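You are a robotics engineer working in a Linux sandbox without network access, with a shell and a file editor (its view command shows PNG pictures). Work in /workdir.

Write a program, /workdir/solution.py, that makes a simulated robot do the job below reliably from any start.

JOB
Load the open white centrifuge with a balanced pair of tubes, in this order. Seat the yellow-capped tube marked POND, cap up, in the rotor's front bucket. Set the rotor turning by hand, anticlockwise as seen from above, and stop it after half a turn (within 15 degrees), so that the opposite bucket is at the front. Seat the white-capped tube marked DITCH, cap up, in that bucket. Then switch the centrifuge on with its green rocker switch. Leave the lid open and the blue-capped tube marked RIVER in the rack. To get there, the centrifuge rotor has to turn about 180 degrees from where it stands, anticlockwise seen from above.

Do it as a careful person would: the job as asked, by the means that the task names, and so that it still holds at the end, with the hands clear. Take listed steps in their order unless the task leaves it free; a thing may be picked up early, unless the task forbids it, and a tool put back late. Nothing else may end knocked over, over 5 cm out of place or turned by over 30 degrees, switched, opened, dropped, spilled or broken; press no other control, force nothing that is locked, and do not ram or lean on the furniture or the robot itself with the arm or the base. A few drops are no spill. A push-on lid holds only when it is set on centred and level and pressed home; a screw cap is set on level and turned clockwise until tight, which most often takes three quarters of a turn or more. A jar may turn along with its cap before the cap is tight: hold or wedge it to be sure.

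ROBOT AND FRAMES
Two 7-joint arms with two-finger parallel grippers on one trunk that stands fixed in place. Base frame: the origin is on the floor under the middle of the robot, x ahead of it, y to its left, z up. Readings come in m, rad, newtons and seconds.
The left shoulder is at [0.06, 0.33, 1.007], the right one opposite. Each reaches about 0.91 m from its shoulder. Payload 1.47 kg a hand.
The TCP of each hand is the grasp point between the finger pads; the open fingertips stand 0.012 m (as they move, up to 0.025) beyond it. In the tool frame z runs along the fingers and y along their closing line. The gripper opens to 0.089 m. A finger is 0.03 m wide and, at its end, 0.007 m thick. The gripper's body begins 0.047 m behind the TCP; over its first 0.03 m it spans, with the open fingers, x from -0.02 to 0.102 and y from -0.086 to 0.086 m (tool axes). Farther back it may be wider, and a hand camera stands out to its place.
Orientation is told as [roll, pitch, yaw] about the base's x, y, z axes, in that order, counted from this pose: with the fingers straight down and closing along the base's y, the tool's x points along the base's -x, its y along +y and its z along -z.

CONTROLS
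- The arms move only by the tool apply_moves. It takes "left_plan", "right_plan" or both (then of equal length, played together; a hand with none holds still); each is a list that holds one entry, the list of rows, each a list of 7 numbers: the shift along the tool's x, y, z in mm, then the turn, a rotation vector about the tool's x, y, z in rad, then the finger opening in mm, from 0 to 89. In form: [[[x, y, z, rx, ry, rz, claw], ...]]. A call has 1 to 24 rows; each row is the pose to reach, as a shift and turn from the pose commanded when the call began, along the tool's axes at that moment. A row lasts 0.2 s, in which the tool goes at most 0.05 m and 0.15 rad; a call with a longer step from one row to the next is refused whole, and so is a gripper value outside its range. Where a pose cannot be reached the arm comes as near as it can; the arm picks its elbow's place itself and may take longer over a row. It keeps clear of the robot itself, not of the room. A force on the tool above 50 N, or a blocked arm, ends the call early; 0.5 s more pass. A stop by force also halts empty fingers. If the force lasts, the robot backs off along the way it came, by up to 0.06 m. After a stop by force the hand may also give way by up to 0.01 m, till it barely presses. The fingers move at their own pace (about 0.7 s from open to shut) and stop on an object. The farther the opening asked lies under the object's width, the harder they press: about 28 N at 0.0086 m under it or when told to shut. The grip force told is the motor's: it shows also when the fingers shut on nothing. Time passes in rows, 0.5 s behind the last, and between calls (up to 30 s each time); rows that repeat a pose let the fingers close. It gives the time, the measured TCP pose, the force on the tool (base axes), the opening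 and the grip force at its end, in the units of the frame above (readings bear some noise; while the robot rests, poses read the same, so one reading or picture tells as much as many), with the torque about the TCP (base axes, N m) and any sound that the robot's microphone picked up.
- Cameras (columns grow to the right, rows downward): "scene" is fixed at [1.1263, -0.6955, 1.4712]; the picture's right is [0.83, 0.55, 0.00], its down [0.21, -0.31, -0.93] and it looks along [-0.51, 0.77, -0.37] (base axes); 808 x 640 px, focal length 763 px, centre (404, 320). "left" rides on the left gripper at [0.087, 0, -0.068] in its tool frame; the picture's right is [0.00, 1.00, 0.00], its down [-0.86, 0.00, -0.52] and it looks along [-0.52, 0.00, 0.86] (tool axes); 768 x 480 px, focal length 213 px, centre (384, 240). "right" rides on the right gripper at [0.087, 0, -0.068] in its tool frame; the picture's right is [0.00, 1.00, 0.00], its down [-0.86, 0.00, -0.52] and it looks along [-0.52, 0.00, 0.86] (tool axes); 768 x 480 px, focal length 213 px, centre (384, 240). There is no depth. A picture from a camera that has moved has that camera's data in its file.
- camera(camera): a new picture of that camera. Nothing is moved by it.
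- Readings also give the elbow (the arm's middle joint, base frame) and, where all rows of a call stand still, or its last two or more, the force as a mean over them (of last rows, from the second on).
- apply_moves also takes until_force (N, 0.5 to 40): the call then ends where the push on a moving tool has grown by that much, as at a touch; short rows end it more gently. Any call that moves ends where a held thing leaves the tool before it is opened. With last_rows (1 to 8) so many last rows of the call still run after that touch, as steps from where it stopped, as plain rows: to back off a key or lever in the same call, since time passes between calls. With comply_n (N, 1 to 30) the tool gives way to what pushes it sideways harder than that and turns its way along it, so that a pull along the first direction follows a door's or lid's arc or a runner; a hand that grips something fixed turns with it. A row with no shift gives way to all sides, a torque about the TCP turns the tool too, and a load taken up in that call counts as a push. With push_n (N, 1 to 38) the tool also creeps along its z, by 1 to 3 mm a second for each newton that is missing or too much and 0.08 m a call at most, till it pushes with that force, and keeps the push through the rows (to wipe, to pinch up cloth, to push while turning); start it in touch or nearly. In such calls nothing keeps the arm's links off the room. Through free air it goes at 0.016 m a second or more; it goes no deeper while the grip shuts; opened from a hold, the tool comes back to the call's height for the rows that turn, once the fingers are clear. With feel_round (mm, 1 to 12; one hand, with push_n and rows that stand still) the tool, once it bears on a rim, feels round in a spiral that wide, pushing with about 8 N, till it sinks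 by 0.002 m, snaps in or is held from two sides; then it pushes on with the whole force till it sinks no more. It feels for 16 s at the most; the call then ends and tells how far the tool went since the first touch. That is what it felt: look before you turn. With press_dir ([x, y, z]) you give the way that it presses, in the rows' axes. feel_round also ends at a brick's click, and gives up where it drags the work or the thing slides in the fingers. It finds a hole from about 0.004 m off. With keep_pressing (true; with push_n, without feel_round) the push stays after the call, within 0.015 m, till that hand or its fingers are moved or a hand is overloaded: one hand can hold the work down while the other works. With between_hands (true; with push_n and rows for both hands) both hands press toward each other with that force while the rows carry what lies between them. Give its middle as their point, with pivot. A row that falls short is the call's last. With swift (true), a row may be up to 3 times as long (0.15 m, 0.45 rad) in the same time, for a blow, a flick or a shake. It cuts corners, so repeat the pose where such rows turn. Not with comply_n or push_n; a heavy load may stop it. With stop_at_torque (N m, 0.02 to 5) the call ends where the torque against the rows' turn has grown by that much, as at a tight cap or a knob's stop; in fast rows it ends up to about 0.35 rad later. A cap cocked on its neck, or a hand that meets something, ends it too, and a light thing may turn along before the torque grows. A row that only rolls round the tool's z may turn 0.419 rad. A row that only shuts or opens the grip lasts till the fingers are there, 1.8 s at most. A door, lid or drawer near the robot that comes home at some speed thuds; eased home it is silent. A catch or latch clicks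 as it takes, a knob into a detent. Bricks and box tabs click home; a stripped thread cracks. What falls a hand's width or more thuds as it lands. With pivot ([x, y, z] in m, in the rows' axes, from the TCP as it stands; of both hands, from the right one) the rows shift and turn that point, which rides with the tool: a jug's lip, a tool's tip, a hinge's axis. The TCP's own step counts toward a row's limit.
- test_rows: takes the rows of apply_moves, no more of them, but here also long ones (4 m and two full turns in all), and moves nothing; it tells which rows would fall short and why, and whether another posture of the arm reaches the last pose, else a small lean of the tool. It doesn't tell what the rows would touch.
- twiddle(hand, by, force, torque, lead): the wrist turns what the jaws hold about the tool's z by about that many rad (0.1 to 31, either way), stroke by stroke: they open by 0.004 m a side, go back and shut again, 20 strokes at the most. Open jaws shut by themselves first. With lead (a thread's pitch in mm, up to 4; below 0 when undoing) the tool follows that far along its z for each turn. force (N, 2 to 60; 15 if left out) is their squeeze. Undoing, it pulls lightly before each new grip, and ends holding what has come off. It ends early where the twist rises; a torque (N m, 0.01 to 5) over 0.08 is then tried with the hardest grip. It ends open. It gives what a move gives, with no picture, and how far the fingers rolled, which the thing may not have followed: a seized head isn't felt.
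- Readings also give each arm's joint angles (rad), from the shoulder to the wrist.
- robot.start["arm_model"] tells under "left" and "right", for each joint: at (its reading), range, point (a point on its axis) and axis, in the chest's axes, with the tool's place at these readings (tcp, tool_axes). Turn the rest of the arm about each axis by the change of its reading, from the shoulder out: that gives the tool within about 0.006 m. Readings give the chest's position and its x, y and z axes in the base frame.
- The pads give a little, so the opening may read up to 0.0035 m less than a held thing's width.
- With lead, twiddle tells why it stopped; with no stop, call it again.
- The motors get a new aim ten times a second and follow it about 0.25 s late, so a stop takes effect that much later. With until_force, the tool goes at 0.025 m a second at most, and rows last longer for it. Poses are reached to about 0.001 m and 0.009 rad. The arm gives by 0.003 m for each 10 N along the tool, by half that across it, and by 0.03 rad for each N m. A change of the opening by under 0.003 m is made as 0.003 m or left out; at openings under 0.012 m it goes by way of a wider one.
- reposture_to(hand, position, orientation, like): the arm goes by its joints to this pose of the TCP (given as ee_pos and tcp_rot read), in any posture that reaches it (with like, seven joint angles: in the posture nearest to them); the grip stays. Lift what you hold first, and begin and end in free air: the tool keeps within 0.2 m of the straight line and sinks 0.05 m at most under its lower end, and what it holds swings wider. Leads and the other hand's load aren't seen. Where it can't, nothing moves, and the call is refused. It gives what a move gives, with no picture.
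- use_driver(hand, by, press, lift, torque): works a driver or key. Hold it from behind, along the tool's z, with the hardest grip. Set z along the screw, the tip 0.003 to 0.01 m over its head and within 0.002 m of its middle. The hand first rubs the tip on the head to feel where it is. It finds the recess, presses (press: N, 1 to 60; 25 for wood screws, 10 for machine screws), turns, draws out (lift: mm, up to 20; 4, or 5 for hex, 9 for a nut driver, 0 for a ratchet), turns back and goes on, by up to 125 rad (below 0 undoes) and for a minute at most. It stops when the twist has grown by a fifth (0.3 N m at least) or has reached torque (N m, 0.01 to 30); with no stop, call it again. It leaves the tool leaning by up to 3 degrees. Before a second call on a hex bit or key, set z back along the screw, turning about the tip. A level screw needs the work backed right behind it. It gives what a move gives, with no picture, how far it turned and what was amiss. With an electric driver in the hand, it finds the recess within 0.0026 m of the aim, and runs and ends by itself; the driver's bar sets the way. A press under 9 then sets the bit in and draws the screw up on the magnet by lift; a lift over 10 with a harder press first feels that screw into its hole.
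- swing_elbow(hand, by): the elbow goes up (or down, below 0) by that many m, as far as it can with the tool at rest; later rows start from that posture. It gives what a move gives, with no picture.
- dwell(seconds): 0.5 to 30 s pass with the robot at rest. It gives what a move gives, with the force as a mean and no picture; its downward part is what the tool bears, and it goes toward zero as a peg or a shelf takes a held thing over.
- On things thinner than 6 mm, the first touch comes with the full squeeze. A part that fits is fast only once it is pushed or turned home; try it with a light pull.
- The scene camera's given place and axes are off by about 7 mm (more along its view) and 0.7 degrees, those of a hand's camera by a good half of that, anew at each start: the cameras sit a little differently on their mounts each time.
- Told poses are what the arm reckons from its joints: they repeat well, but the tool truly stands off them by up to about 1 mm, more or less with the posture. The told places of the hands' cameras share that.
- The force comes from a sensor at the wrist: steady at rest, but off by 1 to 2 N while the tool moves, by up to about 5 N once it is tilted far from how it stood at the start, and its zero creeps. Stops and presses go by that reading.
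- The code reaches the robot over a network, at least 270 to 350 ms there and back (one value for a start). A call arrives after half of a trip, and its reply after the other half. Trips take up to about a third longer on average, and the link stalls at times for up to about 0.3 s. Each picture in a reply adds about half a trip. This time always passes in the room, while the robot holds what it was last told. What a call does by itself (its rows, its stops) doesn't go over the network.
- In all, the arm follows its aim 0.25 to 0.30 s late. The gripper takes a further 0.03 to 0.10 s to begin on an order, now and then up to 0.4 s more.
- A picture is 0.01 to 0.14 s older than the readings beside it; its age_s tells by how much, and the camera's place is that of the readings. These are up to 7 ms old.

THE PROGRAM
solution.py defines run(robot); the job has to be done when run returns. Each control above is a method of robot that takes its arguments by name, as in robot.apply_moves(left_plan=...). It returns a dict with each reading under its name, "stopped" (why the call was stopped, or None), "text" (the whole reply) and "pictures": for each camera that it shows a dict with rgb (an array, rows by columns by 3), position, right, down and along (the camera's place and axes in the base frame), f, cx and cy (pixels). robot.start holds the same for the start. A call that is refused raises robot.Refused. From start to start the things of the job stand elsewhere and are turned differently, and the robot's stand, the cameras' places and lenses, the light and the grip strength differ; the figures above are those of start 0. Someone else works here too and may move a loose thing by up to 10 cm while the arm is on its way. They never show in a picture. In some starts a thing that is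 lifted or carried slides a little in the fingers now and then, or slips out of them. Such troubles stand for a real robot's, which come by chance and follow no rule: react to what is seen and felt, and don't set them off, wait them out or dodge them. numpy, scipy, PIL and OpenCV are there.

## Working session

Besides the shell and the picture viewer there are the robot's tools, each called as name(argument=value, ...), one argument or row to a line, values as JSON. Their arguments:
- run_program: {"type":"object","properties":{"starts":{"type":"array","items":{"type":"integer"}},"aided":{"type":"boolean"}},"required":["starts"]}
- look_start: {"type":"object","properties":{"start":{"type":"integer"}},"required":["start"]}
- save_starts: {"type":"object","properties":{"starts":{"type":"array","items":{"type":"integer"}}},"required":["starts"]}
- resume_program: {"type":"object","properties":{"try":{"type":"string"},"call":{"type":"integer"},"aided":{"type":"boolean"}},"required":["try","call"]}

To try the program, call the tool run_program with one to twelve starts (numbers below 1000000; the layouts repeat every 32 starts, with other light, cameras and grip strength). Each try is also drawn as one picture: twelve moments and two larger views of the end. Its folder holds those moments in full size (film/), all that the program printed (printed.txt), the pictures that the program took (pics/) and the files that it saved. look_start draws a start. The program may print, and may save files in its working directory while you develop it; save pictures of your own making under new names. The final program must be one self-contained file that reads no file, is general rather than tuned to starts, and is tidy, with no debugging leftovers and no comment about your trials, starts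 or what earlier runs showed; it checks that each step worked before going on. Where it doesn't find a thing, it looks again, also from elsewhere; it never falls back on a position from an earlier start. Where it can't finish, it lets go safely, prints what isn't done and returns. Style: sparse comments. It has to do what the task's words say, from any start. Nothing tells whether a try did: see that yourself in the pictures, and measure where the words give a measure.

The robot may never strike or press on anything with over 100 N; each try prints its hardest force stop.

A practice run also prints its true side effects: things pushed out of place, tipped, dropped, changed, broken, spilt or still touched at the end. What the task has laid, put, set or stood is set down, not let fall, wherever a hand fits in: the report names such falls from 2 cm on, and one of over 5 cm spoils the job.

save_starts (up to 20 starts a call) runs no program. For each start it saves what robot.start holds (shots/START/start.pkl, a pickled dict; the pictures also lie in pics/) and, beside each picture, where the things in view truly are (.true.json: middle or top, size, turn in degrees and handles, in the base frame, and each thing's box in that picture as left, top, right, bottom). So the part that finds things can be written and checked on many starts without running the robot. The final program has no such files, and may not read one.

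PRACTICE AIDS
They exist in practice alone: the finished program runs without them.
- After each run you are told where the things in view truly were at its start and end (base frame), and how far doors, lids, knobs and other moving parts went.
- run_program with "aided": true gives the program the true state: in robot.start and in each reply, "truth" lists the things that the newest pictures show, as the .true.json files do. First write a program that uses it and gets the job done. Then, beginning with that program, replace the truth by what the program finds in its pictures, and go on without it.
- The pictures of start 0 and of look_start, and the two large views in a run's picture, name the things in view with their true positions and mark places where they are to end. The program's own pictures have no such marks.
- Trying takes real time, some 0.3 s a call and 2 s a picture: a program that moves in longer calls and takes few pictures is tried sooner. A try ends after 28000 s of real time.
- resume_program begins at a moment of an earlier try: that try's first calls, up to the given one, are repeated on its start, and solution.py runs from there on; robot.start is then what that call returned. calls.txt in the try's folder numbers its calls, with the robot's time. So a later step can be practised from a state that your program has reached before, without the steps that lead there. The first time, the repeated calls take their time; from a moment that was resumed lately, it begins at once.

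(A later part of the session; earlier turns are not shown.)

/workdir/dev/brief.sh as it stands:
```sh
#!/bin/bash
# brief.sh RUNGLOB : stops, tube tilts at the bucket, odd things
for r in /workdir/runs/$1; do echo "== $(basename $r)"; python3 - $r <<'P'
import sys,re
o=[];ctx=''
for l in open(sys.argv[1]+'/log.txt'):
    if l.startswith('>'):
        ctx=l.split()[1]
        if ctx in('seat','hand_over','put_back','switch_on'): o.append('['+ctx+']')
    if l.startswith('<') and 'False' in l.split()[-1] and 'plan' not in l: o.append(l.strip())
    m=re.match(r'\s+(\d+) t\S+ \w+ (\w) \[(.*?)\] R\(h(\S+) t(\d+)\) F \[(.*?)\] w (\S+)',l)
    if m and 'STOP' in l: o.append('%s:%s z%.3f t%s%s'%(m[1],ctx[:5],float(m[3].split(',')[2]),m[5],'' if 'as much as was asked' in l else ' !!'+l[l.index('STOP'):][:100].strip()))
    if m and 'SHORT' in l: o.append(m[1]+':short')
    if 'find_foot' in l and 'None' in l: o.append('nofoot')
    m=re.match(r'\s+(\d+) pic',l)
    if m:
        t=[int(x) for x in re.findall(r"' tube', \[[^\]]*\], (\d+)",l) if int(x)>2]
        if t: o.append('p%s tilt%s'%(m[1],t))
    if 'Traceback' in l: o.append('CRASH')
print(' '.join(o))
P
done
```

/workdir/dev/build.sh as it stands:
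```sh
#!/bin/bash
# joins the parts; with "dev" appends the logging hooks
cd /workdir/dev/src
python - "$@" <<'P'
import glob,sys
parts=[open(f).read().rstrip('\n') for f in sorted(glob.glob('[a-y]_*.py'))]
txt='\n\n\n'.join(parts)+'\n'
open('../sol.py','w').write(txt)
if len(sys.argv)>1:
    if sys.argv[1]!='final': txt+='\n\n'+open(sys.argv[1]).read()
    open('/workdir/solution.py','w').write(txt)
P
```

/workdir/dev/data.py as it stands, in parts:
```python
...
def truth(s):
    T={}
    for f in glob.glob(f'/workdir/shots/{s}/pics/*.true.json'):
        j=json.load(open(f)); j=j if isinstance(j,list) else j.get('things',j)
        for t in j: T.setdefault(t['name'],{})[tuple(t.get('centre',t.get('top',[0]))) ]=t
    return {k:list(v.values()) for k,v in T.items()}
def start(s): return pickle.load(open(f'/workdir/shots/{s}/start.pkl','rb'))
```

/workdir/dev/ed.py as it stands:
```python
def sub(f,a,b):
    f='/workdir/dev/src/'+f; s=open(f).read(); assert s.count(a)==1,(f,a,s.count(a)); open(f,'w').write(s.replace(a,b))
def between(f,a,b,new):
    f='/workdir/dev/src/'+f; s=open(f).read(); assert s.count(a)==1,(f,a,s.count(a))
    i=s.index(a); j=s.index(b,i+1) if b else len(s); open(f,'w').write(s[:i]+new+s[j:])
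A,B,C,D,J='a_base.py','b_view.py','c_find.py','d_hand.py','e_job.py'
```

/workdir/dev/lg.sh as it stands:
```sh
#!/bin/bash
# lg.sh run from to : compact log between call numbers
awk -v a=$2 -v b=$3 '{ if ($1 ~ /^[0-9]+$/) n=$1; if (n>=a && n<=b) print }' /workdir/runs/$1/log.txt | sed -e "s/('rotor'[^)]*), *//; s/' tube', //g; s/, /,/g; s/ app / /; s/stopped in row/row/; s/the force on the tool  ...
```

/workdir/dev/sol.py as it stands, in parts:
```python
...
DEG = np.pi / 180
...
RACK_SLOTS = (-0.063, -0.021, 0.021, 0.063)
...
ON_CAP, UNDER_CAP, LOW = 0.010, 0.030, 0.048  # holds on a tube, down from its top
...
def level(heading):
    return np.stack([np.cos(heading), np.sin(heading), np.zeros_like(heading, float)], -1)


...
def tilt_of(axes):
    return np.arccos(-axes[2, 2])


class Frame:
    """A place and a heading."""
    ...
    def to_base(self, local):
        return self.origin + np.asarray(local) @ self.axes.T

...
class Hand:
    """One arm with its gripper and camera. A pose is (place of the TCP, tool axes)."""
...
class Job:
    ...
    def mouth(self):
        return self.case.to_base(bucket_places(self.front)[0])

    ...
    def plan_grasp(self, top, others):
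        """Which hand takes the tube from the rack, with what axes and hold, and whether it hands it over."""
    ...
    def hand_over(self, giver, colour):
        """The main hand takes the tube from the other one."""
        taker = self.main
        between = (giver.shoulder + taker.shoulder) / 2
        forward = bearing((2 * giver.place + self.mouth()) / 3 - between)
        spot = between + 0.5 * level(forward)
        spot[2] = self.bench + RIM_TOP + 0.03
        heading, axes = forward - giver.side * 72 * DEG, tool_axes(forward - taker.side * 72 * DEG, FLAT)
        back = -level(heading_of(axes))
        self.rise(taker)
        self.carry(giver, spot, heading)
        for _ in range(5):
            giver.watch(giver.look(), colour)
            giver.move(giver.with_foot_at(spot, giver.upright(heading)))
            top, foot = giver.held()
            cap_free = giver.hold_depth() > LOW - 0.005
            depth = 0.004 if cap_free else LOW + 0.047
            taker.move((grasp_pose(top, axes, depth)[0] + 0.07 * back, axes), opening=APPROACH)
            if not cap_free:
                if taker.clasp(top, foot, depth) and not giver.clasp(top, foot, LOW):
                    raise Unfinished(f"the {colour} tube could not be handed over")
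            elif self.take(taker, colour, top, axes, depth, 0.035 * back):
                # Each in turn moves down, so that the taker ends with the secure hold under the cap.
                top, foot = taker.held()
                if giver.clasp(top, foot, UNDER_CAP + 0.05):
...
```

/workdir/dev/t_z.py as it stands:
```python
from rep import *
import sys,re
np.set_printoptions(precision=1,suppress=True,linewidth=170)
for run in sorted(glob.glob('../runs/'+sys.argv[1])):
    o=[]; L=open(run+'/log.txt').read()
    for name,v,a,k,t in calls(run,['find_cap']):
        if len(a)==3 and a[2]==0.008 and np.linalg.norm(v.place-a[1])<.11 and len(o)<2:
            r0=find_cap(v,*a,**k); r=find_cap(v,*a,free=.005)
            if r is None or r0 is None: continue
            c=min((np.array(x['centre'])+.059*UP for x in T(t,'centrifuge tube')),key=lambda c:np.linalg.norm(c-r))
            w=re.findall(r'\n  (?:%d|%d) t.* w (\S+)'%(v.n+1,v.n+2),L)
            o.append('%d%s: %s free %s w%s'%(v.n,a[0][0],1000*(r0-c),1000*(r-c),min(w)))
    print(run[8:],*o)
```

run_program(
  starts=[10,18,5,8,7,47],
  aided=true,
)

```text
start 10: the program ran to its end; ended at 228 s after 106 calls; force stops 0; side effects: none; picture: runs/022_start10/film.png
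truly, at the start (base frame, m): centrifuge tube middle [0.508, -0.059, 0.973], turned -90.0 degrees; centrifuge front bucket top [0.73, 0.27, 1.02], turned -90.0 degrees; centrifuge rotor middle [0.84, 0.27, 1.041], turned to 0.0 degrees (shut 0.0, open 180.0); centrifuge tube middle [0.508, -0.143, 0.973], turned -90.0 degrees; centrifuge back bucket top [0.95, 0.27, 1.02], turned -90.0 degrees; centrifuge power switch middle [0.576, 0.105, 0.975], turned to -7.0 degrees (shut -7.0, open 7.0); centrifuge tube middle [0.508, -0.017, 0.973], turned -90.0 degrees; centrifuge stop button middle [0.568, 0.18, 0.968], slid to -0.0 (shut 0.0, open 0.004); centrifuge start button middle [0.568, 0.24, 0.968], slid to -0.0 (shut 0.0, open 0.004); tube rack middle [0.508, -0.08, 0.935], turned -90.0 degrees; centrifuge time dial middle [0.562, 0.34, 0.972], turned to 0.0 degrees (shut 0.0, open 180.0); centrifuge speed dial middle [0.57, 0.43, 0.978], turned to 0.0 degrees (shut 0.0, open 180.0)
truly, at the end (base frame, m): centrifuge tube middle [0.951, 0.27, 1.079], turned 91.0 degrees; centrifuge front bucket top [0.95, 0.27, 1.02], turned 90.0 degrees; centrifuge rotor middle [0.84, 0.27, 1.041], turned to 180.0 degrees (shut 0.0, open 180.0); centrifuge tube middle [0.729, 0.269, 1.079], turned -89.0 degrees; centrifuge back bucket top [0.73, 0.27, 1.02], turned 90.0 degrees; centrifuge power switch middle [0.576, 0.105, 0.975], turned to 7.0 degrees (shut -7.0, open 7.0)
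truly, parts that move: centrifuge rotor turns from 0 (shut) to 180 (open) degrees: 0 at the start, 0 to 180 on the way, 180 at the end; centrifuge power switch turns from -7 (shut) to 7 (open) degrees: -7 at the start, -7 to 7 on the way, 7 at the end; centrifuge stop button slides from 0 (shut) to 4 (open) mm: -0 at the start, -0 to -0 on the way, -0 at the end; centrifuge start button slides from 0 (shut) to 4 (open) mm: -0 at the start, -0 to -0 on the way, -0 at the end; centrifuge time dial turns from 0 (shut) to 180 (open) degrees: 0 at the start, 0 to 0 on the way, 0 at the end; centrifuge speed dial turns from 0 (shut) to 180 (open) degrees: 0 at the start, 0 to 0 on the way, 0 at the end; photometer wavelength dial turns from 0 (shut) to 240 (open) degrees: 0 at the start, 0 to 0 on the way, 0 at the end; centrifuge lid turns from 0 (shut) to 85 (open) degrees: 85 at the start, 85 to 85 on the way, 85 at the end
Done.

start 18: the program ran to its end; ended at 192 s after 84 calls; force stops 0; side effects: none; picture: runs/022_start18/film.png
truly, at the start (base frame, m): centrifuge tube middle [0.59, -0.121, 0.973], turned -90.0 degrees; centrifuge rotor middle [0.84, 0.17, 1.041], turned to 0.0 degrees (shut 0.0, open 180.0); centrifuge tube middle [0.59, -0.205, 0.973], turned -90.0 degrees; centrifuge power switch middle [0.576, 0.005, 0.975], turned to -7.0 degrees (shut -7.0, open 7.0); centrifuge tube middle [0.59, -0.079, 0.973], turned -90.0 degrees; tube rack middle [0.59, -0.142, 0.935], turned -90.0 degrees; centrifuge stop button middle [0.568, 0.08, 0.968], slid to -0.0 (shut 0.0, open 0.004); centrifuge start button middle [0.568, 0.14, 0.968], slid to -0.0 (shut 0.0, open 0.004); centrifuge time dial middle [0.562, 0.24, 0.972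], turned to 0.0 degrees (shut 0.0, open 180.0); photometer wavelength dial middle [0.643, -0.405, 0.975], turned to 0.0 degrees (shut 0.0, open 240.0)
truly, at the end (base frame, m): centrifuge tube middle [0.95, 0.168, 1.079], turned 80.0 degrees; centrifuge front bucket top [0.95, 0.168, 1.02], turned 89.0 degrees; centrifuge rotor middle [0.84, 0.17, 1.041], turned to 179.1 degrees (shut 0.0, open 180.0); centrifuge tube middle [0.729, 0.173, 1.079], turned -89.0 degrees; centrifuge power switch middle [0.576, 0.005, 0.975], turned to 7.0 degrees (shut -7.0, open 7.0)
truly, parts that move: centrifuge rotor turns from 0 (shut) to 180 (open) degrees: 0 at the start, -0.7 to 179.1 on the way, 179.1 at the end; centrifuge power switch turns from -7 (shut) to 7 (open) degrees: -7 at the start, -7 to 7 on the way, 7 at the end; centrifuge stop button slides from 0 (shut) to 4 (open) mm: -0 at the start, -0 to -0 on the way, -0 at the end; centrifuge start button slides from 0 (shut) to 4 (open) mm: -0 at the start, -0 to -0 on the way, -0 at the end; centrifuge time dial turns from 0 (shut) to 180 (open) degrees: 0 at the start, 0 to 0 on the way, 0 at the end; photometer wavelength dial turns from 0 (shut) to 240 (open) degrees: 0 at the start, 0 to 0 on the way, 0 at the end; centrifuge speed dial turns from 0 (shut) to 180 (open) degrees: 0 at the start, 0 to 0 on the way, 0 at the end; centrifuge lid turns from 0 (shut) to 85 (open) degrees: 85 at the start, 85 to 85 on the way, 85 at the end
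Done.

start 5: the program ran to its end; ended at 197 s after 89 calls; force stops 0; side effects: none; picture: runs/022_start5/film.png
truly, at the start (base frame, m): centrifuge tube middle [0.323, -0.406, 0.973], turned -135.0 degrees; centrifuge front bucket top [0.707, -0.325, 1.02], turned -135.0 degrees; centrifuge rotor middle [0.785, -0.403, 1.041], turned to 0.0 degrees (shut 0.0, open 180.0); centrifuge tube middle [0.264, -0.466, 0.973], turned -135.0 degrees; centrifuge back bucket top [0.863, -0.48, 1.02], turned -135.0 degrees; centrifuge power switch middle [0.482, -0.333, 0.975], turned to -7.0 degrees (shut -7.0, open 7.0); centrifuge stop button middle [0.529, -0.274, 0.968], slid to -0.0 (shut 0.0, open 0.004); centrifuge start button middle [0.572, -0.232, 0.968], slid to -0.0 (shut 0.0, open 0.004); centrifuge tube middle [0.353, -0.377, 0.973], turned -135.0 degrees; centrifuge time dial middle [0.638, -0.157, 0.972], turned to 0.0 degrees (shut 0.0, open 180.0); tube rack middle [0.308, -0.421, 0.935], turned -135.0 degrees
truly, at the end (base frame, m): centrifuge tube middle [0.863, -0.479, 1.079], turned 61.0 degrees; centrifuge front bucket top [0.863, -0.48, 1.02], turned 45.0 degrees; centrifuge rotor middle [0.785, -0.403, 1.041], turned to 180.0 degrees (shut 0.0, open 180.0); centrifuge tube middle [0.708, -0.326, 1.079], turned -79.0 degrees; centrifuge back bucket top [0.707, -0.325, 1.02], turned 45.0 degrees; centrifuge power switch middle [0.481, -0.333, 0.975], turned to 7.0 degrees (shut -7.0, open 7.0); photometer lid middle [0.319, -0.815, 1.049], turned to -0.0 degrees (shut 0.0, open 100.0); photometer wavelength dial middle [0.239, -0.67, 0.975], turned to 0.0 degrees (shut 0.0, open 240.0); centrifuge tube middle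 [0.353, -0.377, 0.973], turned -135.0 degrees
truly, parts that move: centrifuge rotor turns from 0 (shut) to 180 (open) degrees: 0 at the start, 0 to 180 on the way, 180 at the end; centrifuge power switch turns from -7 (shut) to 7 (open) degrees: -7 at the start, -7 to 7 on the way, 7 at the end; centrifuge stop button slides from 0 (shut) to 4 (open) mm: -0 at the start, -0 to -0 on the way, -0 at the end; centrifuge start button slides from 0 (shut) to 4 (open) mm: -0 at the start, -0 to -0 on the way, -0 at the end; centrifuge time dial turns from 0 (shut) to 180 (open) degrees: 0 at the start, 0 to 0 on the way, 0 at the end; centrifuge speed dial turns from 0 (shut) to 180 (open) degrees: 0 at the start, 0 to 0 on the way, 0 at the end; centrifuge lid turns from 0 (shut) to 85 (open) degrees: 85 at the start, 85 to 85 on the way, 85 at the end; photometer wavelength dial turns from 0 (shut) to 240 (open) degrees: 0 at the start, 0 to 0 on the way, 0 at the end
Done.

start 8: the program ran to its end; ended at 245 s after 118 calls; force stops 0; side effects: none; picture: runs/022_start8/film.png
truly, at the start (base frame, m): centrifuge tube middle [0.777, -0.109, 0.973], turned -90.0 degrees; centrifuge rotor middle [0.84, 0.22, 1.041], turned to 0.0 degrees (shut 0.0, open 180.0); centrifuge tube middle [0.777, -0.193, 0.973], turned -90.0 degrees; centrifuge power switch middle [0.576, 0.055, 0.975], turned to -7.0 degrees (shut -7.0, open 7.0); centrifuge stop button middle [0.568, 0.13, 0.968], slid to -0.0 (shut 0.0, open 0.004); centrifuge start button middle [0.568, 0.19, 0.968], slid to -0.0 (shut 0.0, open 0.004); centrifuge time dial middle [0.562, 0.29, 0.972], turned to 0.0 degrees (shut 0.0, open 180.0); centrifuge speed dial middle [0.57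, 0.38, 0.978], turned to 0.0 degrees (shut 0.0, open 180.0)
truly, at the end (base frame, m): centrifuge tube middle [0.949, 0.217, 1.079], turned 95.0 degrees; centrifuge front bucket top [0.95, 0.218, 1.02], turned 89.0 degrees; centrifuge rotor middle [0.84, 0.22, 1.041], turned to 178.8 degrees (shut 0.0, open 180.0); centrifuge tube middle [0.73, 0.221, 1.079], turned 54.0 degrees; centrifuge power switch middle [0.576, 0.055, 0.975], turned to 7.0 degrees (shut -7.0, open 7.0)
truly, parts that move: centrifuge rotor turns from 0 (shut) to 180 (open) degrees: 0 at the start, -0.1 to 178.8 on the way, 178.8 at the end; centrifuge power switch turns from -7 (shut) to 7 (open) degrees: -7 at the start, -7 to 7 on the way, 7 at the end; centrifuge stop button slides from 0 (shut) to 4 (open) mm: -0 at the start, -0 to -0 on the way, -0 at the end; centrifuge start button slides from 0 (shut) to 4 (open) mm: -0 at the start, -0 to -0 on the way, -0 at the end; centrifuge time dial turns from 0 (shut) to 180 (open) degrees: 0 at the start, 0 to 0 on the way, 0 at the end; centrifuge speed dial turns from 0 (shut) to 180 (open) degrees: 0 at the start, 0 to 0 on the way, 0 at the end; photometer wavelength dial turns from 0 (shut) to 240 (open) degrees: 0 at the start, 0 to 0 on the way, 0 at the end; centrifuge lid turns from 0 (shut) to 85 (open) degrees: 85 at the start, 85 to 85 on the way, 85 at the end
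Done.

start 7: the program ran to its end; ended at 176 s after 85 calls; force stops 0; side effects: none; picture: runs/022_start7/film.png
truly, at the start (base frame, m): centrifuge tube middle [0.484, 0.259, 0.973], turned -45.0 degrees; centrifuge rotor middle [0.474, 0.714, 1.041], turned to 0.0 degrees (shut 0.0, open 180.0); centrifuge tube middle [0.543, 0.199, 0.973], turned -45.0 degrees; centrifuge back bucket top [0.552, 0.792, 1.02], turned -45.0 degrees; centrifuge power switch middle [0.404, 0.411, 0.975], turned to -7.0 degrees (shut -7.0, open 7.0); centrifuge tube middle [0.454, 0.288, 0.973], turned -45.0 degrees; centrifuge stop button middle [0.345, 0.458, 0.968], slid to -0.0 (shut 0.0, open 0.004); centrifuge start button middle [0.303, 0.501, 0.968], slid to -0.0 (shut 0.0, open 0.004); tube rack middle [0.499, 0.244, 0.935], turned -45.0 degrees; centrifuge time dial middle [0.228, 0.567, 0.972], turned to 0.0 degrees (shut 0.0, open 180.0)
truly, at the end (base frame, m): centrifuge tube middle [0.55, 0.791, 1.079], turned 136.0 degrees; centrifuge front bucket top [0.552, 0.792, 1.02], turned 135.0 degrees; centrifuge rotor middle [0.474, 0.714, 1.041], turned to 180.0 degrees (shut 0.0, open 180.0); centrifuge tube middle [0.398, 0.636, 1.079], turned -43.0 degrees; centrifuge power switch middle [0.404, 0.41, 0.975], turned to 7.0 degrees (shut -7.0, open 7.0); centrifuge start button middle [0.303, 0.501, 0.968], slid to -0.0 (shut 0.0, open 0.004); centrifuge time dial middle [0.228, 0.567, 0.972], turned to 0.0 degrees (shut 0.0, open 180.0); centrifuge stop button middle [0.345, 0.458, 0.968], slid to -0.0 (shut 0.0, open 0.004); centrifuge lid middle [0.644, 0.884, 1.323], turned to 85.0 degrees (shut 0.0, open 85.0); centrifuge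 speed dial middle [0.17, 0.636, 0.978], turned to 0.0 degrees (shut 0.0, open 180.0)
truly, parts that move: centrifuge rotor turns from 0 (shut) to 180 (open) degrees: 0 at the start, 0 to 180 on the way, 180 at the end; centrifuge power switch turns from -7 (shut) to 7 (open) degrees: -7 at the start, -7 to 7 on the way, 7 at the end; centrifuge stop button slides from 0 (shut) to 4 (open) mm: -0 at the start, -0 to -0 on the way, -0 at the end; centrifuge start button slides from 0 (shut) to 4 (open) mm: -0 at the start, -0 to -0 on the way, -0 at the end; centrifuge time dial turns from 0 (shut) to 180 (open) degrees: 0 at the start, 0 to 0 on the way, 0 at the end; centrifuge speed dial turns from 0 (shut) to 180 (open) degrees: 0 at the start, 0 to 0 on the way, 0 at the end; centrifuge lid turns from 0 (shut) to 85 (open) degrees: 85 at the start, 85 to 85 on the way, 85 at the end; photometer wavelength dial turns from 0 (shut) to 240 (open) degrees: 0 at the start, 0 to 0 on the way, 0 at the end
Done.

start 47: the program ran to its end; ended at 282 s after 129 calls; force stops 0; side effects: none; picture: runs/022_start47/film.png
truly, at the start (base frame, m): centrifuge tube middle [0.775, -0.159, 0.973], turned -90.0 degrees; centrifuge rotor middle [0.89, 0.17, 1.041], turned to 0.0 degrees (shut 0.0, open 180.0); centrifuge tube middle [0.775, -0.243, 0.973], turned -90.0 degrees; centrifuge back bucket top [1.0, 0.17, 1.02], turned -90.0 degrees; centrifuge power switch middle [0.626, 0.005, 0.975], turned to -7.0 degrees (shut -7.0, open 7.0); centrifuge start button middle [0.618, 0.14, 0.968], slid to -0.0 (shut 0.0, open 0.004); centrifuge stop button middle [0.618, 0.08, 0.968], slid to -0.0 (shut 0.0, open 0.004); centrifuge time dial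 middle [0.612, 0.24, 0.972], turned to 0.0 degrees (shut 0.0, open 180.0); photometer read button middle [0.685, -0.58, 0.961], slid to -0.0 (shut 0.0, open 0.004); photometer power switch middle [0.696, -0.67, 0.97], turned to 7.0 degrees (shut -7.0, open 7.0); photometer zero button middle [0.685, -0.51, 0.961], slid to -0.0 (shut 0.0, open 0.004); cuvette middle [0.64, -0.796, 0.939], turned -90.0 degrees
truly, at the end (base frame, m): centrifuge tube middle [0.999, 0.17, 1.079], turned -125.0 degrees; centrifuge front bucket top [1.0, 0.17, 1.02], turned 90.0 degrees; centrifuge rotor middle [0.89, 0.17, 1.041], turned to 180.0 degrees (shut 0.0, open 180.0); centrifuge tube middle [0.782, 0.171, 1.079], turned 56.0 degrees; centrifuge power switch middle [0.626, 0.005, 0.975], turned to 7.0 degrees (shut -7.0, open 7.0)
truly, parts that move: centrifuge rotor turns from 0 (shut) to 180 (open) degrees: 0 at the start, 0 to 180 on the way, 180 at the end; centrifuge power switch turns from -7 (shut) to 7 (open) degrees: -7 at the start, -7 to 7 on the way, 7 at the end; centrifuge start button slides from 0 (shut) to 4 (open) mm: -0 at the start, -0 to -0 on the way, -0 at the end; centrifuge stop button slides from 0 (shut) to 4 (open) mm: -0 at the start, -0 to -0 on the way, -0 at the end; centrifuge time dial turns from 0 (shut) to 180 (open) degrees: 0 at the start, 0 to 0 on the way, 0 at the end; photometer read button slides from 0 (shut) to 4 (open) mm: -0 at the start, -0 to -0 on the way, -0 at the end; photometer power switch turns from -7 (shut) to 7 (open) degrees: 7 at the start, 7 to 7 on the way, 7 at the end; photometer zero button slides from 0 (shut) to 4 (open) mm: -0 at the start, -0 to -0 on the way, -0 at the end
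Done.
```

```bash
cd /workdir/dev; ./brief.sh '022_*'; ./lg.sh 022_start10 14 45 130 | grep -v "mount_err" | sed 's/ q \[.*e \[[^]]*\]//' | cut -c1-140; python3 t_z.py '022_*'
```

```text
== 022_start10
[seat] 26:lower z1.112 t63 [seat] 75:lower z1.112 t64 [switch_on]
== 022_start18
[seat] 21:lower z1.110 t64 [seat] 67:lower z1.110 t64 [switch_on]
== 022_start47
[seat] [hand_over] 41:lower z1.112 t63 [seat] [hand_over] 109:lower z1.111 t64 [switch_on]
== 022_start5
[seat] 22:lower z1.115 t30 [seat] 68:lower z1.112 t64 [switch_on]
== 022_start7
[seat] 21:lower z1.111 t64 [seat] 67:lower z1.113 t64 [switch_on]
== 022_start8
[seat] 22:lower z1.110 t64 [seat] [hand_over] 73:take z1.258 t64 < take False nofoot 98:lower z1.110 t65 [switch_on]
 14 t28.7 l [0.5041,-0.0595,1.0079] R(h0 t64) F [0.5,0.1,0.0] w 0.0319 
 15 pic left [([0.508,-0.059,0.973],0),([0.508,-0.143,0.973],0),([0.508,-0.017,0.973],0)]
 find_cap (yellow) -> [0.5106,-0.0595,1.0341]
 16 t30.6 l [0.5034,-0.0594,1.0083] R(h-0 t64) F [0.5,0.1,0.2] w 0.0319 
 17 t32.3 l [0.5033,-0.0596,1.0081] R(h-0 t64) F [0.6,0.1,0.2] w 0.0192 
 18 t33.8 l [0.5033,-0.0596,1.0081] R(h-0 t64) F [0.6,0.0,0.2] w 0.0315 
 19 t35.3 l [0.5032,-0.0596,1.0054] R(h-0 t64) F [0.4,-0.1,0.0] w 0.0315 
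 20 t37.0 l [0.5032,-0.0596,1.0051] R(h-0 t64) F [0.6,-0.1,0.0] w 0.0156 
< take True
 21 t38.9 l [0.5029,-0.0592,1.0758] R(h-0 t64) F [0.5,0.4,-0.1] w 0.0156 
> lower_in (left,yellow,fn,0.0650,0.0037)
 22 t44.4 l [0.7278,0.2679,1.1945] R(h-0 t64) F [0.4,0.1,-0.2] w 0.0156 
 23 pic left [([0.733,0.267,1.163],0),([0.508,-0.143,0.973],0),([0.508,-0.017,0.973],0)]
 find_rotor () -> (Frame([0.8441 0.2699 0.9122] 0.2),-0.0003)
 find_cap (yellow) -> [0.7352,0.2674,1.2236]
 find_foot () -> [0.7366,0.2671,1.1056]
 24 t46.4 l [0.726,0.2705,1.1893] R(h-0 t63) F [0.6,0.4,0.1] w 0.0156 
 25 t47.5 l [0.7274,0.2704,1.1877] R(h0 t63) F [0.7,0.2,-0.1] w 0.0156 
 26 t53.4 l [0.7252,0.2707,1.1116] R(h0 t63) F [0.7,0.1,0.7] w 0.0156 STOP r
< lower_in True
 27 t55.1 l [0.7252,0.2707,1.1115] R(h0 t63) F [0.4,0.2,0.2] w 0.0445 
 28 t57.5 l [0.7259,0.2697,1.2026] R(h0 t63) F [0.4,0.2,0.0] w 0.0445 
 29 t59.4 l [0.7089,0.2695,1.2063] R(h0 t50) F [0.4,0.1,0.1] w 0.0887 
 30 pic left [([0.73,0.27,1.079],0),([0.508,-0.143,0.973],0),([0.508,-0.017,0.973],0)]
 find_rotor () -> (Frame([0.8441 0.2702 0.9119] 0.2),-0.0003)
 find_cap (yellow) -> [0.7331,0.2702,1.1406]
 find_cap (white) -> None
 find_cap (white) -> None
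 find_cap (white) -> None
 find_cap (white) -> None
> stroke (-0.0003,0.7854)
 31 t61.9 l [0.7142,0.2716,1.1244] R(h-4 t38) F [0.4,0.3,0.1] w 0.0619 
 32 t67.6 l [0.7285,0.2706,1.0944] R(h-4 t38) F [0.2,0.2,0.0] w 0.0619 
 33 t69.1 l [0.7282,0.2703,1.0941] R(h-4 t38) F [0.5,0.2,-0.1] w 0.0481 
 34 t73.9 l [0.7608,0.1922,1.0946] R(h-5 t38) F [0.7,0.6,0.0] w 0.0481 
 35 t75.6 l [0.7607,0.1922,1.0946] R(h-5 t38) F [0.5,0.2,0.0] w 0.0659 
 36 t77.5 l [0.7252,0.1947,1.1701] R(h-4 t38) F [0.4,0.0,-0.1] w 0.0659 
 37 t78.7 l [0.7258,0.1955,1.202] R(h-4 t38) F [0.2,0.1,0.4] w 0.0659 
 38 t80.0 l [0.7086,0.2684,1.2056] R(h-0 t50) F [0.5,0.0,0.2] w 0.0887 
 39 pic left [([0.762,0.192,1.079],0),([0.508,-0.143,0.973],0),([0.508,-0.017,0.973],0)]
 find_rotor () -> (Frame([0.8441 0.27 0.9123] 0.2),0.7846)
 find_cap (yellow) -> [0.7643,0.1928,1.1402]
 find_cap (white) -> None
 find_cap (white) -> None
 find_cap (white) -> None
 find_cap (white) -> None
> stroke (-0.7862,0.7854)
 40 t83.3 l [0.7464,0.3508,1.1263] R(h-4 t38) F [0.4,0.3,0.1] w 0.0619 
 41 t89.8 l [0.7604,0.3479,1.0937] R(h-4 t38) F [0.4,0.3,0.1] w 0.0619 
 42 t91.3 l [0.7602,0.348,1.0927] R(h-4 t38) F [0.1,0.9,0.2] w 0.0481 
 43 t99.5 l [0.7603,0.1916,1.0949] R(h-5 t38) F [0.7,0.6,0.0] w 0.0481 
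 44 t101.3 l [0.7602,0.1917,1.0949] R(h-5 t38) F [0.4,0.2,0.1] w 0.0659 
 45 t103.2 l [0.7249,0.1947,1.169] R(h-5 t38) F [0.2,0.2,0.0] w 0.0659 
022_start10 15y: [ 2.6 -0.5  2.1] free [ 2.9 -0.5  1.5] w0.0192 66w: [ 2.2 -0.9  1.9] free [ 2.5 -0.9  1.2] w0.0196
022_start18 15y: [ 0.2  0.6 -1.6] free [-0.1  0.6 -1.1] w0.0155 60w: [ 0.1  0.8 -1.3] free [-0.2  0.9 -0.7] w0.0155
022_start47 16y: [ 0.8  0.4 -0.1] free [0.6 0.4 0.2] w0.0157 83w: [ 0.6  0.7 -0.5] free [ 0.5  0.7 -0.3] w0.0157
022_start5 15y: [ 1.1 -1.   0.9] free [ 0.9 -0.8  0.4] w0.0156 61w: [-0.9  0.5  1.4] free [-0.9  0.2  0.9] w0.0156
022_start7 15y: [0.2 0.1 0.1] free [-0.  -0.2  1.1] w0.0155 60w: [0.3 0.4 1.4] free [0.2 0.2 2.2] w0.0155
022_start8 15y: [ 1.5  0.1 -1. ] free [ 1.5  0.1 -1.1] w0.0156 62w: [0.5 0.2 0.1] free [0.3 0.1 0.4] w0.0156
```

```bash
cd /workdir/dev; ./lg.sh 022_start8 65 97 200 | grep -v "mount_err" | sed 's/ e \[[^]]*\]//' | cut -c1-170; grep -n "^  73" ../runs/022_start8/log.txt | cut -c150-400
```

```text
 65 t142.9 r [0.7702,-0.1931,1.0575] R(h-1 t64) F [-0.2,0.0,-0.5] w 0.0156 q [0.2,0.4,-0.1,1.7,-1.6,0.1,1.7] 
> hand_over (right,white)
 66 t147.1 r [0.5561,-0.0449,1.213] R(h68 t64) F [-0.1,0.3,0.0] w 0.0156 q [-0.3,-0.2,0.6,1.9,1.2,1.0,-1.5] 
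 67 pic right [([0.949,0.217,1.079],0),([0.559,-0.038,1.198],0),([0.777,-0.067,0.973],0)]
 find_cap (white) -> None
 find_cap (white) -> [0.5591,-0.0352,1.2545]
 find_foot () -> [0.5588,-0.0372,1.1365]
 68 t148.9 r [0.556,-0.0474,1.2153] R(h68 t65) F [-0.2,0.2,0.0] w 0.0156 q [-0.3,-0.2,0.6,1.9,1.3,1.0,-1.5] 
 69 t154.1 l [0.5415,0.0386,1.2567] R(h-76 t64) F [0.1,0.6,1.7] w 0.032 q [2.1,-1.1,-1.1,1.8,-0.6,0.8,-0.4] 
> take (left,white,[0.5591,-0.0385,1.257],R(h-76 t64),0.0040,[-0.0082,0.034,-0.0])
 70 t155.8 l [0.5495,0.0017,1.2556] R(h-76 t64) F [-0.1,1.0,1.6] w 0.0316 q [2.2,-1.0,-1.2,1.8,-0.6,0.7,-0.4] 
 71 pic left [([0.949,0.217,1.079],0),([0.559,-0.041,1.201],1),([0.777,-0.067,0.973],0)]
 find_cap (white) -> [0.5601,-0.0425,1.2572]
 72 t157.3 l [0.5507,-0.0016,1.2571] R(h-76 t64) F [0.1,1.1,1.8] w 0.032 q [2.3,-1.0,-1.2,1.7,-0.6,0.7,-0.4] 
 73 t163.0 l [0.5575,-0.0316,1.2576] R(h-77 t64) F [0.7,-0.8,4.1] w 0.0316 q [2.4,-1.0,-1.2,1.7,-0.6,0.7,-0.4] STOP row 24 (left hand): until
 74 t164.6 l [0.548,0.0025,1.2565] R(h-77 t64) F [-0.1,0.9,1.6] w 0.032 q [2.2,-1.0,-1.2,1.8,-0.6,0.8,-0.4] 
< take False
 75 t166.0 l [0.5485,0.0029,1.2567] R(h-77 t64) F [0.1,0.9,1.7] w 0.0399 q [2.2,-1.0,-1.2,1.8,-0.6,0.8,-0.4] 
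 76 t167.8 l [0.53,0.0803,1.2568] R(h-77 t64) F [-0.2,1.1,1.6] w 0.0399 q [2.0,-1.2,-1.0,1.9,-0.6,0.9,-0.4] 
 77 pic right [([0.949,0.217,1.079],0),([0.56,-0.043,1.2],1),([0.777,-0.067,0.973],0)]
 find_cap (white) -> [0.5605,-0.0414,1.2563]
 find_foot () -> None
 78 t169.5 r [0.5548,-0.0478,1.2157] R(h67 t65) F [-0.2,0.0,-0.2] w 0.0156 q [-0.3,-0.2,0.6,1.9,1.3,1.0,-1.5] 
 79 t171.2 l [0.5394,0.0368,1.2574] R(h-76 t64) F [0.3,0.9,1.5] w 0.032 q [2.1,-1.1,-1.1,1.8,-0.6,0.8,-0.4] 
> take (left,white,[0.5583,-0.0386,1.2575],R(h-76 t64),0.0040,[-0.0082,0.034,-0.0])
 80 t172.2 l [0.55,0.0041,1.2564] R(h-77 t64) F [0.4,1.5,1.5] w 0.032 q [2.2,-1.0,-1.2,1.8,-0.6,0.8,-0.4] 
 81 pic left [([0.949,0.217,1.079],0),([0.558,-0.041,1.201],1),([0.777,-0.067,0.973],0)]
 find_cap (white) -> [0.5594,-0.0423,1.2576]
 82 t173.9 l [0.5481,-0.0034,1.2576] R(h-77 t64) F [0.3,1.1,1.6] w 0.032 q [2.3,-1.0,-1.2,1.8,-0.6,0.7,-0.4] 
 83 t174.9 l [0.5494,-0.0012,1.2567] R(h-76 t64) F [0.2,1.3,1.5] w 0.032 q [2.2,-1.0,-1.2,1.8,-0.6,0.7,-0.4] 
 84 t180.5 l [0.5583,-0.0351,1.2571] R(h-76 t64) F [0.8,1.7,2.6] w 0.0316 q [2.4,-1.0,-1.2,1.7,-0.6,0.7,-0.4] 
 85 t181.9 l [0.5572,-0.0358,1.2574] R(h-76 t64) F [-1.5,-0.1,2.3] w 0.0201 q [2.4,-1.0,-1.2,1.7,-0.6,0.7,-0.4] 
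< take True
 86 t183.3 r [0.5548,-0.0482,1.2152] R(h67 t65) F [-0.2,0.0,0.2] w 0.032 q [-0.3,-0.2,0.6,1.9,1.3,1.0,-1.5] 
 87 t184.7 r [0.5563,-0.0491,1.1811] R(h68 t65) F [-0.2,0.0,0.3] w 0.0325 q [-0.3,-0.2,0.6,2.0,1.3,0.9,-1.6] 
 88 t186.3 r [0.5561,-0.049,1.1808] R(h68 t65) F [-1.7,0.6,0.1] w 0.016 q [-0.3,-0.2,0.6,2.0,1.3,0.9,-1.6] 
 89 t187.7 l [0.5583,-0.0351,1.2575] R(h-76 t64) F [0.1,1.1,1.5] w 0.032 q [2.4,-1.0,-1.2,1.7,-0.6,0.7,-0.4] 
 90 t189.1 l [0.5564,-0.0356,1.2308] R(h-76 t64) F [0.2,0.9,1.6] w 0.032 q [2.3,-1.0,-1.3,1.8,-0.6,0.7,-0.4] 
 91 t190.7 l [0.558,-0.0347,1.2311] R(h-76 t64) F [3.0,1.2,1.9] w 0.0156 q [2.3,-1.0,-1.3,1.8,-0.6,0.7,-0.4] 
 92 t192.1 r [0.5566,-0.0495,1.1812] R(h67 t65) F [-0.3,0.2,0.2] w 0.0405 q [-0.3,-0.2,0.6,2.0,1.3,0.9,-1.6] 
 93 t193.7 r [0.5251,-0.1234,1.181] R(h67 t65) F [-0.5,0.3,0.3] w 0.0405 q [-0.4,-0.3,0.4,2.1,1.3,1.2,-1.6] 
> lower_in (left,white,fn,0.0650,0.0002)
 94 t197.4 l [0.7256,0.2214,1.193] R(h-0 t64) F [0.3,0.7,1.5] w 0.0156 q [2.3,-0.2,-2.1,1.8,-1.1,0.3,1.0] 
 95 pic left [([0.949,0.217,1.079],0),([0.731,0.223,1.161],1),([0.777,-0.067,0.973],0)]
 find_rotor () -> (Frame([0.8423 0.2211 0.9088] 0.0),-0.0191)
 find_cap (white) -> [0.7334,0.2228,1.2199]
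 find_foot () -> [0.7314,0.2232,1.1019]
 96 t199.2 l [0.724,0.2216,1.1872] R(h0 t65) F [0.6,0.9,1.5] w 0.0156 q [2.3,-0.2,-2.1,1.8,-1.1,0.3,1.1] 
 97 t200.4 l [0.7254,0.2219,1.1868] R(h-0 t65) F [0.4,0.9,1.3] w 0.0156 q [2.3,-0.2,-2.1,1.8,-1.1,0.2,1.1] 
] STOP stopped in row 24 (left hand): the force on the tool changed by as much as was asked (hand  
```

```bash
cd /workdir/dev; python3 - <<'E'
from ed import *
sub(J,"depth = 0.004 if cap_free else LOW + 0.047","depth = LOW - 0.05 if cap_free else LOW + 0.047")
sub(J,"spot = between + 0.5 * level(forward)","spot = between + 0.465 * level(forward)")
E
./build.sh ../hook.py; cat t_plan.py; cat data.py
```

```text
import pickle,glob,json,numpy as np,sol,sys
from sol import *
class R: pass

L={0:(.89,.22,.64,-.159),1:(.84,.22,.649,-.13),3:(.84,.27,.59,-.122),4:(.84,.27,.769,-.08),5:(.785,-.403,.308,-.421,-45),6:(.84,.17,.628,-.18),7:(.474,.714,.499,.244,45),9:(.89,.22,.745,-.13),10:(.84,.27,.508,-.08),15:(.89,.17,.776,-.18),16:(.84,.17,.775,-.18),'a':(.89,.22,.777,-.13),'b':(.89,.27,.777,-.12),'c':(.89,.17,.70,-.18),'d':(.89,.17,.64,-.2)}
s=pickle.load(open('../shots/0/start.pkl','rb'))
for n,v in L.items():
    r=R(); r.start=s; Hand.view_of=lambda *a:None
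    j=Job(r); h=(v[4] if len(v)>4 else 0)*DEG
    j.rack=Frame([*v[2:4],.91],h-np.pi/2); j.case=Frame([*v[:2],.91],h)
    j.main=min(j.hands,key=lambda x:np.linalg.norm(j.mouth()-x.shoulder))
    b,y,_,w=j.rack.to_base([(x,0,.122) for x in RACK_SLOTS]); o=''
    for top,oth in((y,[b,w]),(w,[b])):
        hd,ax,d,ho=j.plan_grasp(top,oth); o+=' | %s h%.0f t%.0f d%.0f %s st%.2f'%(hd.name[0],(bearing(ax[:,2])-h)/DEG,np.arccos(-ax[2,2])/DEG,d*1000,'HO' if ho else '',hd.stretch(grasp_pose(top,ax,d)))
    print(n,j.case.origin[:2],j.rack.origin[:2],round(h/DEG),o)
import pickle,numpy as np,json,glob,cv2,os
def pic(path):
    j=json.load(open(path[:-4]+'.json')); j['rgb']=cv2.imread(path)[...,::-1].copy(); return j
def truth(s):
    T={}
    for f in glob.glob(f'/workdir/shots/{s}/pics/*.true.json'):
        j=json.load(open(f)); j=j if isinstance(j,list) else j.get('things',j)
        for t in j: T.setdefault(t['name'],{})[tuple(t.get('centre',t.get('top',[0]))) ]=t
    return {k:list(v.values()) for k,v in T.items()}
def start(s): return pickle.load(open(f'/workdir/shots/{s}/start.pkl','rb'))
```

```bash
cd /workdir/dev; cat > t_lay.py <<'E'
from data import *
import sol
from sol import *
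for s in range(22):
    T=truth(s); o='%d'%s
    R=T.get('centrifuge rotor'); K=T.get('tube rack')
    if R: o+=' rotor %s'%R[0]['centre'][:2]
    if K: o+=' rack %s %s'%(K[0]['centre'][:2],[v for k,v in K[0].items() if 'turn' in k or 'yaw' in k])
    print(o)
E
python3 t_lay.py
cat > t_plan2.py <<'E'
import pickle,numpy as np,sol,sys
from sol import *
class R: pass
s=pickle.load(open('../shots/0/start.pkl','rb')); Hand.view_of=lambda *a:None
r=R(); r.start=s; j=Job(r)
for cx,cy,h in ((.84,.27,0),(.89,.17,0),(.785,-.403,-45),(.474,.714,45)):
  for turn in (0,15,-15):
    j.case=Frame([cx,cy,.91],h*DEG); j.main=min(j.hands,key=lambda x:np.linalg.norm(j.mouth()-x.shoulder))
    rows=[]
    for ly in (-.31,-.33,-.35,-.38,-.42):
        o=''
        for lx in np.arange(-.38,.06,.04):
            j.rack=Frame(j.case.to_base([lx,ly,0]),(h+turn-90)*DEG)
            b,y,_,w=j.rack.to_base([(x,0,.122) for x in RACK_SLOTS])
            for top,oth in((y,[b,w]),(w,[b])):
                try:
                    hd,ax,d,ho=j.plan_grasp(top,oth); o+='H' if ho else 'c' if d<.02 else 's' if tilt_of(ax)<.8 else '.' if hd is j.main else 'o'
                except Unfinished: o+='X'
            o+=' '
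        rows.append(o)
    print(cx,cy,h,turn); print('\n'.join(rows[1:4]))
E
python3 t_plan2.py
```

```text
0 rotor [0.89, 0.22] rack [0.64, -0.159] [-90.0]
1 rotor [0.84, 0.22]
2 rotor [0.89, 0.22] rack [0.598, -0.13] [-90.0]
3 rotor [0.84, 0.27] rack [0.59, -0.122] [-90.0]
4 rotor [0.84, 0.27]
5 rotor [0.785, -0.403] rack [0.308, -0.421] [-135.0]
6 rotor [0.84, 0.17] rack [0.628, -0.18] [-90.0]
7 rotor [0.474, 0.714] rack [0.499, 0.244] [-45.0]
8 rotor [0.84, 0.22]
9 rotor [0.89, 0.22]
10 rotor [0.84, 0.27] rack [0.508, -0.08] [-90.0]
11 rotor [0.84, 0.27] rack [0.655, -0.08] [-90.0]
12 rotor [0.89, 0.22] rack [0.59, -0.13] [-90.0]
13 rotor [0.84, 0.17] rack [0.64, -0.18] [-90.0]
14 rotor [0.84, 0.27]
15 rotor [0.89, 0.17]
16 rotor [0.84, 0.17]
17 rotor [0.89, 0.22]
18 rotor [0.84, 0.17] rack [0.59, -0.142] [-90.0]
19 rotor [0.89, 0.27] rack [0.686, -0.08] [-90.0]
20 rotor [0.84, 0.22]
21 rotor [0.89, 0.22]
0.84 0.27 0 0
.. .. .. .. .. .. .. .. .. .H HH 
.. .. .. .. .. .. .. .. .. .H HH 
.. .. .. .. .. .. .. .. .. HH HH 
0.84 0.27 0 15
.. .. .. .. .. .. .. .. .. HH HH 
.. .. .. .. .. .. .. .. H. HH HH 
.. .. .. .. .. .. .. .. HH HH HH 
0.84 0.27 0 -15
.. .. .. .. .. .. .. .. .. .. HH 
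.. .. .. .. .. .. .. .. .. .. HH 
.. .. .. .. .. .. .. .. .. HH HH 
0.89 0.17 0 0
.. .. .. .. .. .. .H HH HH HH HH 
.. .. .. .. .. .. HH HH HH HH HH 
.. .. .. .. .. H. HH HH HH HH HH 
0.89 0.17 0 15
.. .. .. .. .. H. HH HH HH HH HH 
.. .. .. .. H. H. HH HH HH HH HH 
.. .. .. H. H. HH HH HH HH HH HH 
0.89 0.17 0 -15
.. .. .. .. .. .. .. HH HH HH HH 
.. .. .. .. .. .. .. HH HH HH HH 
.. .. .. .. .. .. .H HH HH HH HH 
0.785 -0.403 -45 0
H. s. s. s. s. .. .. .. .. .. .. 
H. s. s. s. s. .. .. .. .. .. .. 
H. s. s. s. s. s. .. .. .. .. .. 
0.785 -0.403 -45 15
s. s. s. s. s. s. .. .. .. .. .. 
s. s. s. s. s. .. .. .. .. .. .. 
s. s. s. s. s. .. .. .. .. .. .. 
0.785 -0.403 -45 -15
.. .. .. .. .. .. .. .. .. .. .. 
.. .. .. .. .. .. .. .. .. .. .. 
.. H. s. .. .. .. .. .. .. .. .. 
0.474 0.714 45 0
.. .. .. .. .. .. .. .. .. .. .. 
.. .. .. .. .. .. .. .. .. .. .. 
.. .. .. .. .. .. .. .. .. .. .. 
0.474 0.714 45 15
.. .. .. .. .. .. .. .. .. .. .. 
.. .. .. .. .. .. .. .. .. .. .. 
.. .. .. .. .. .. .. .. .. .. .. 
0.474 0.714 45 -15
.. .. .. .. .. .. .. .. .. .. .. 
.. .. .. .. .. .. .. .. .. .. .. 
.. .. .. .. .. .. .. .. .. .. .. 
```

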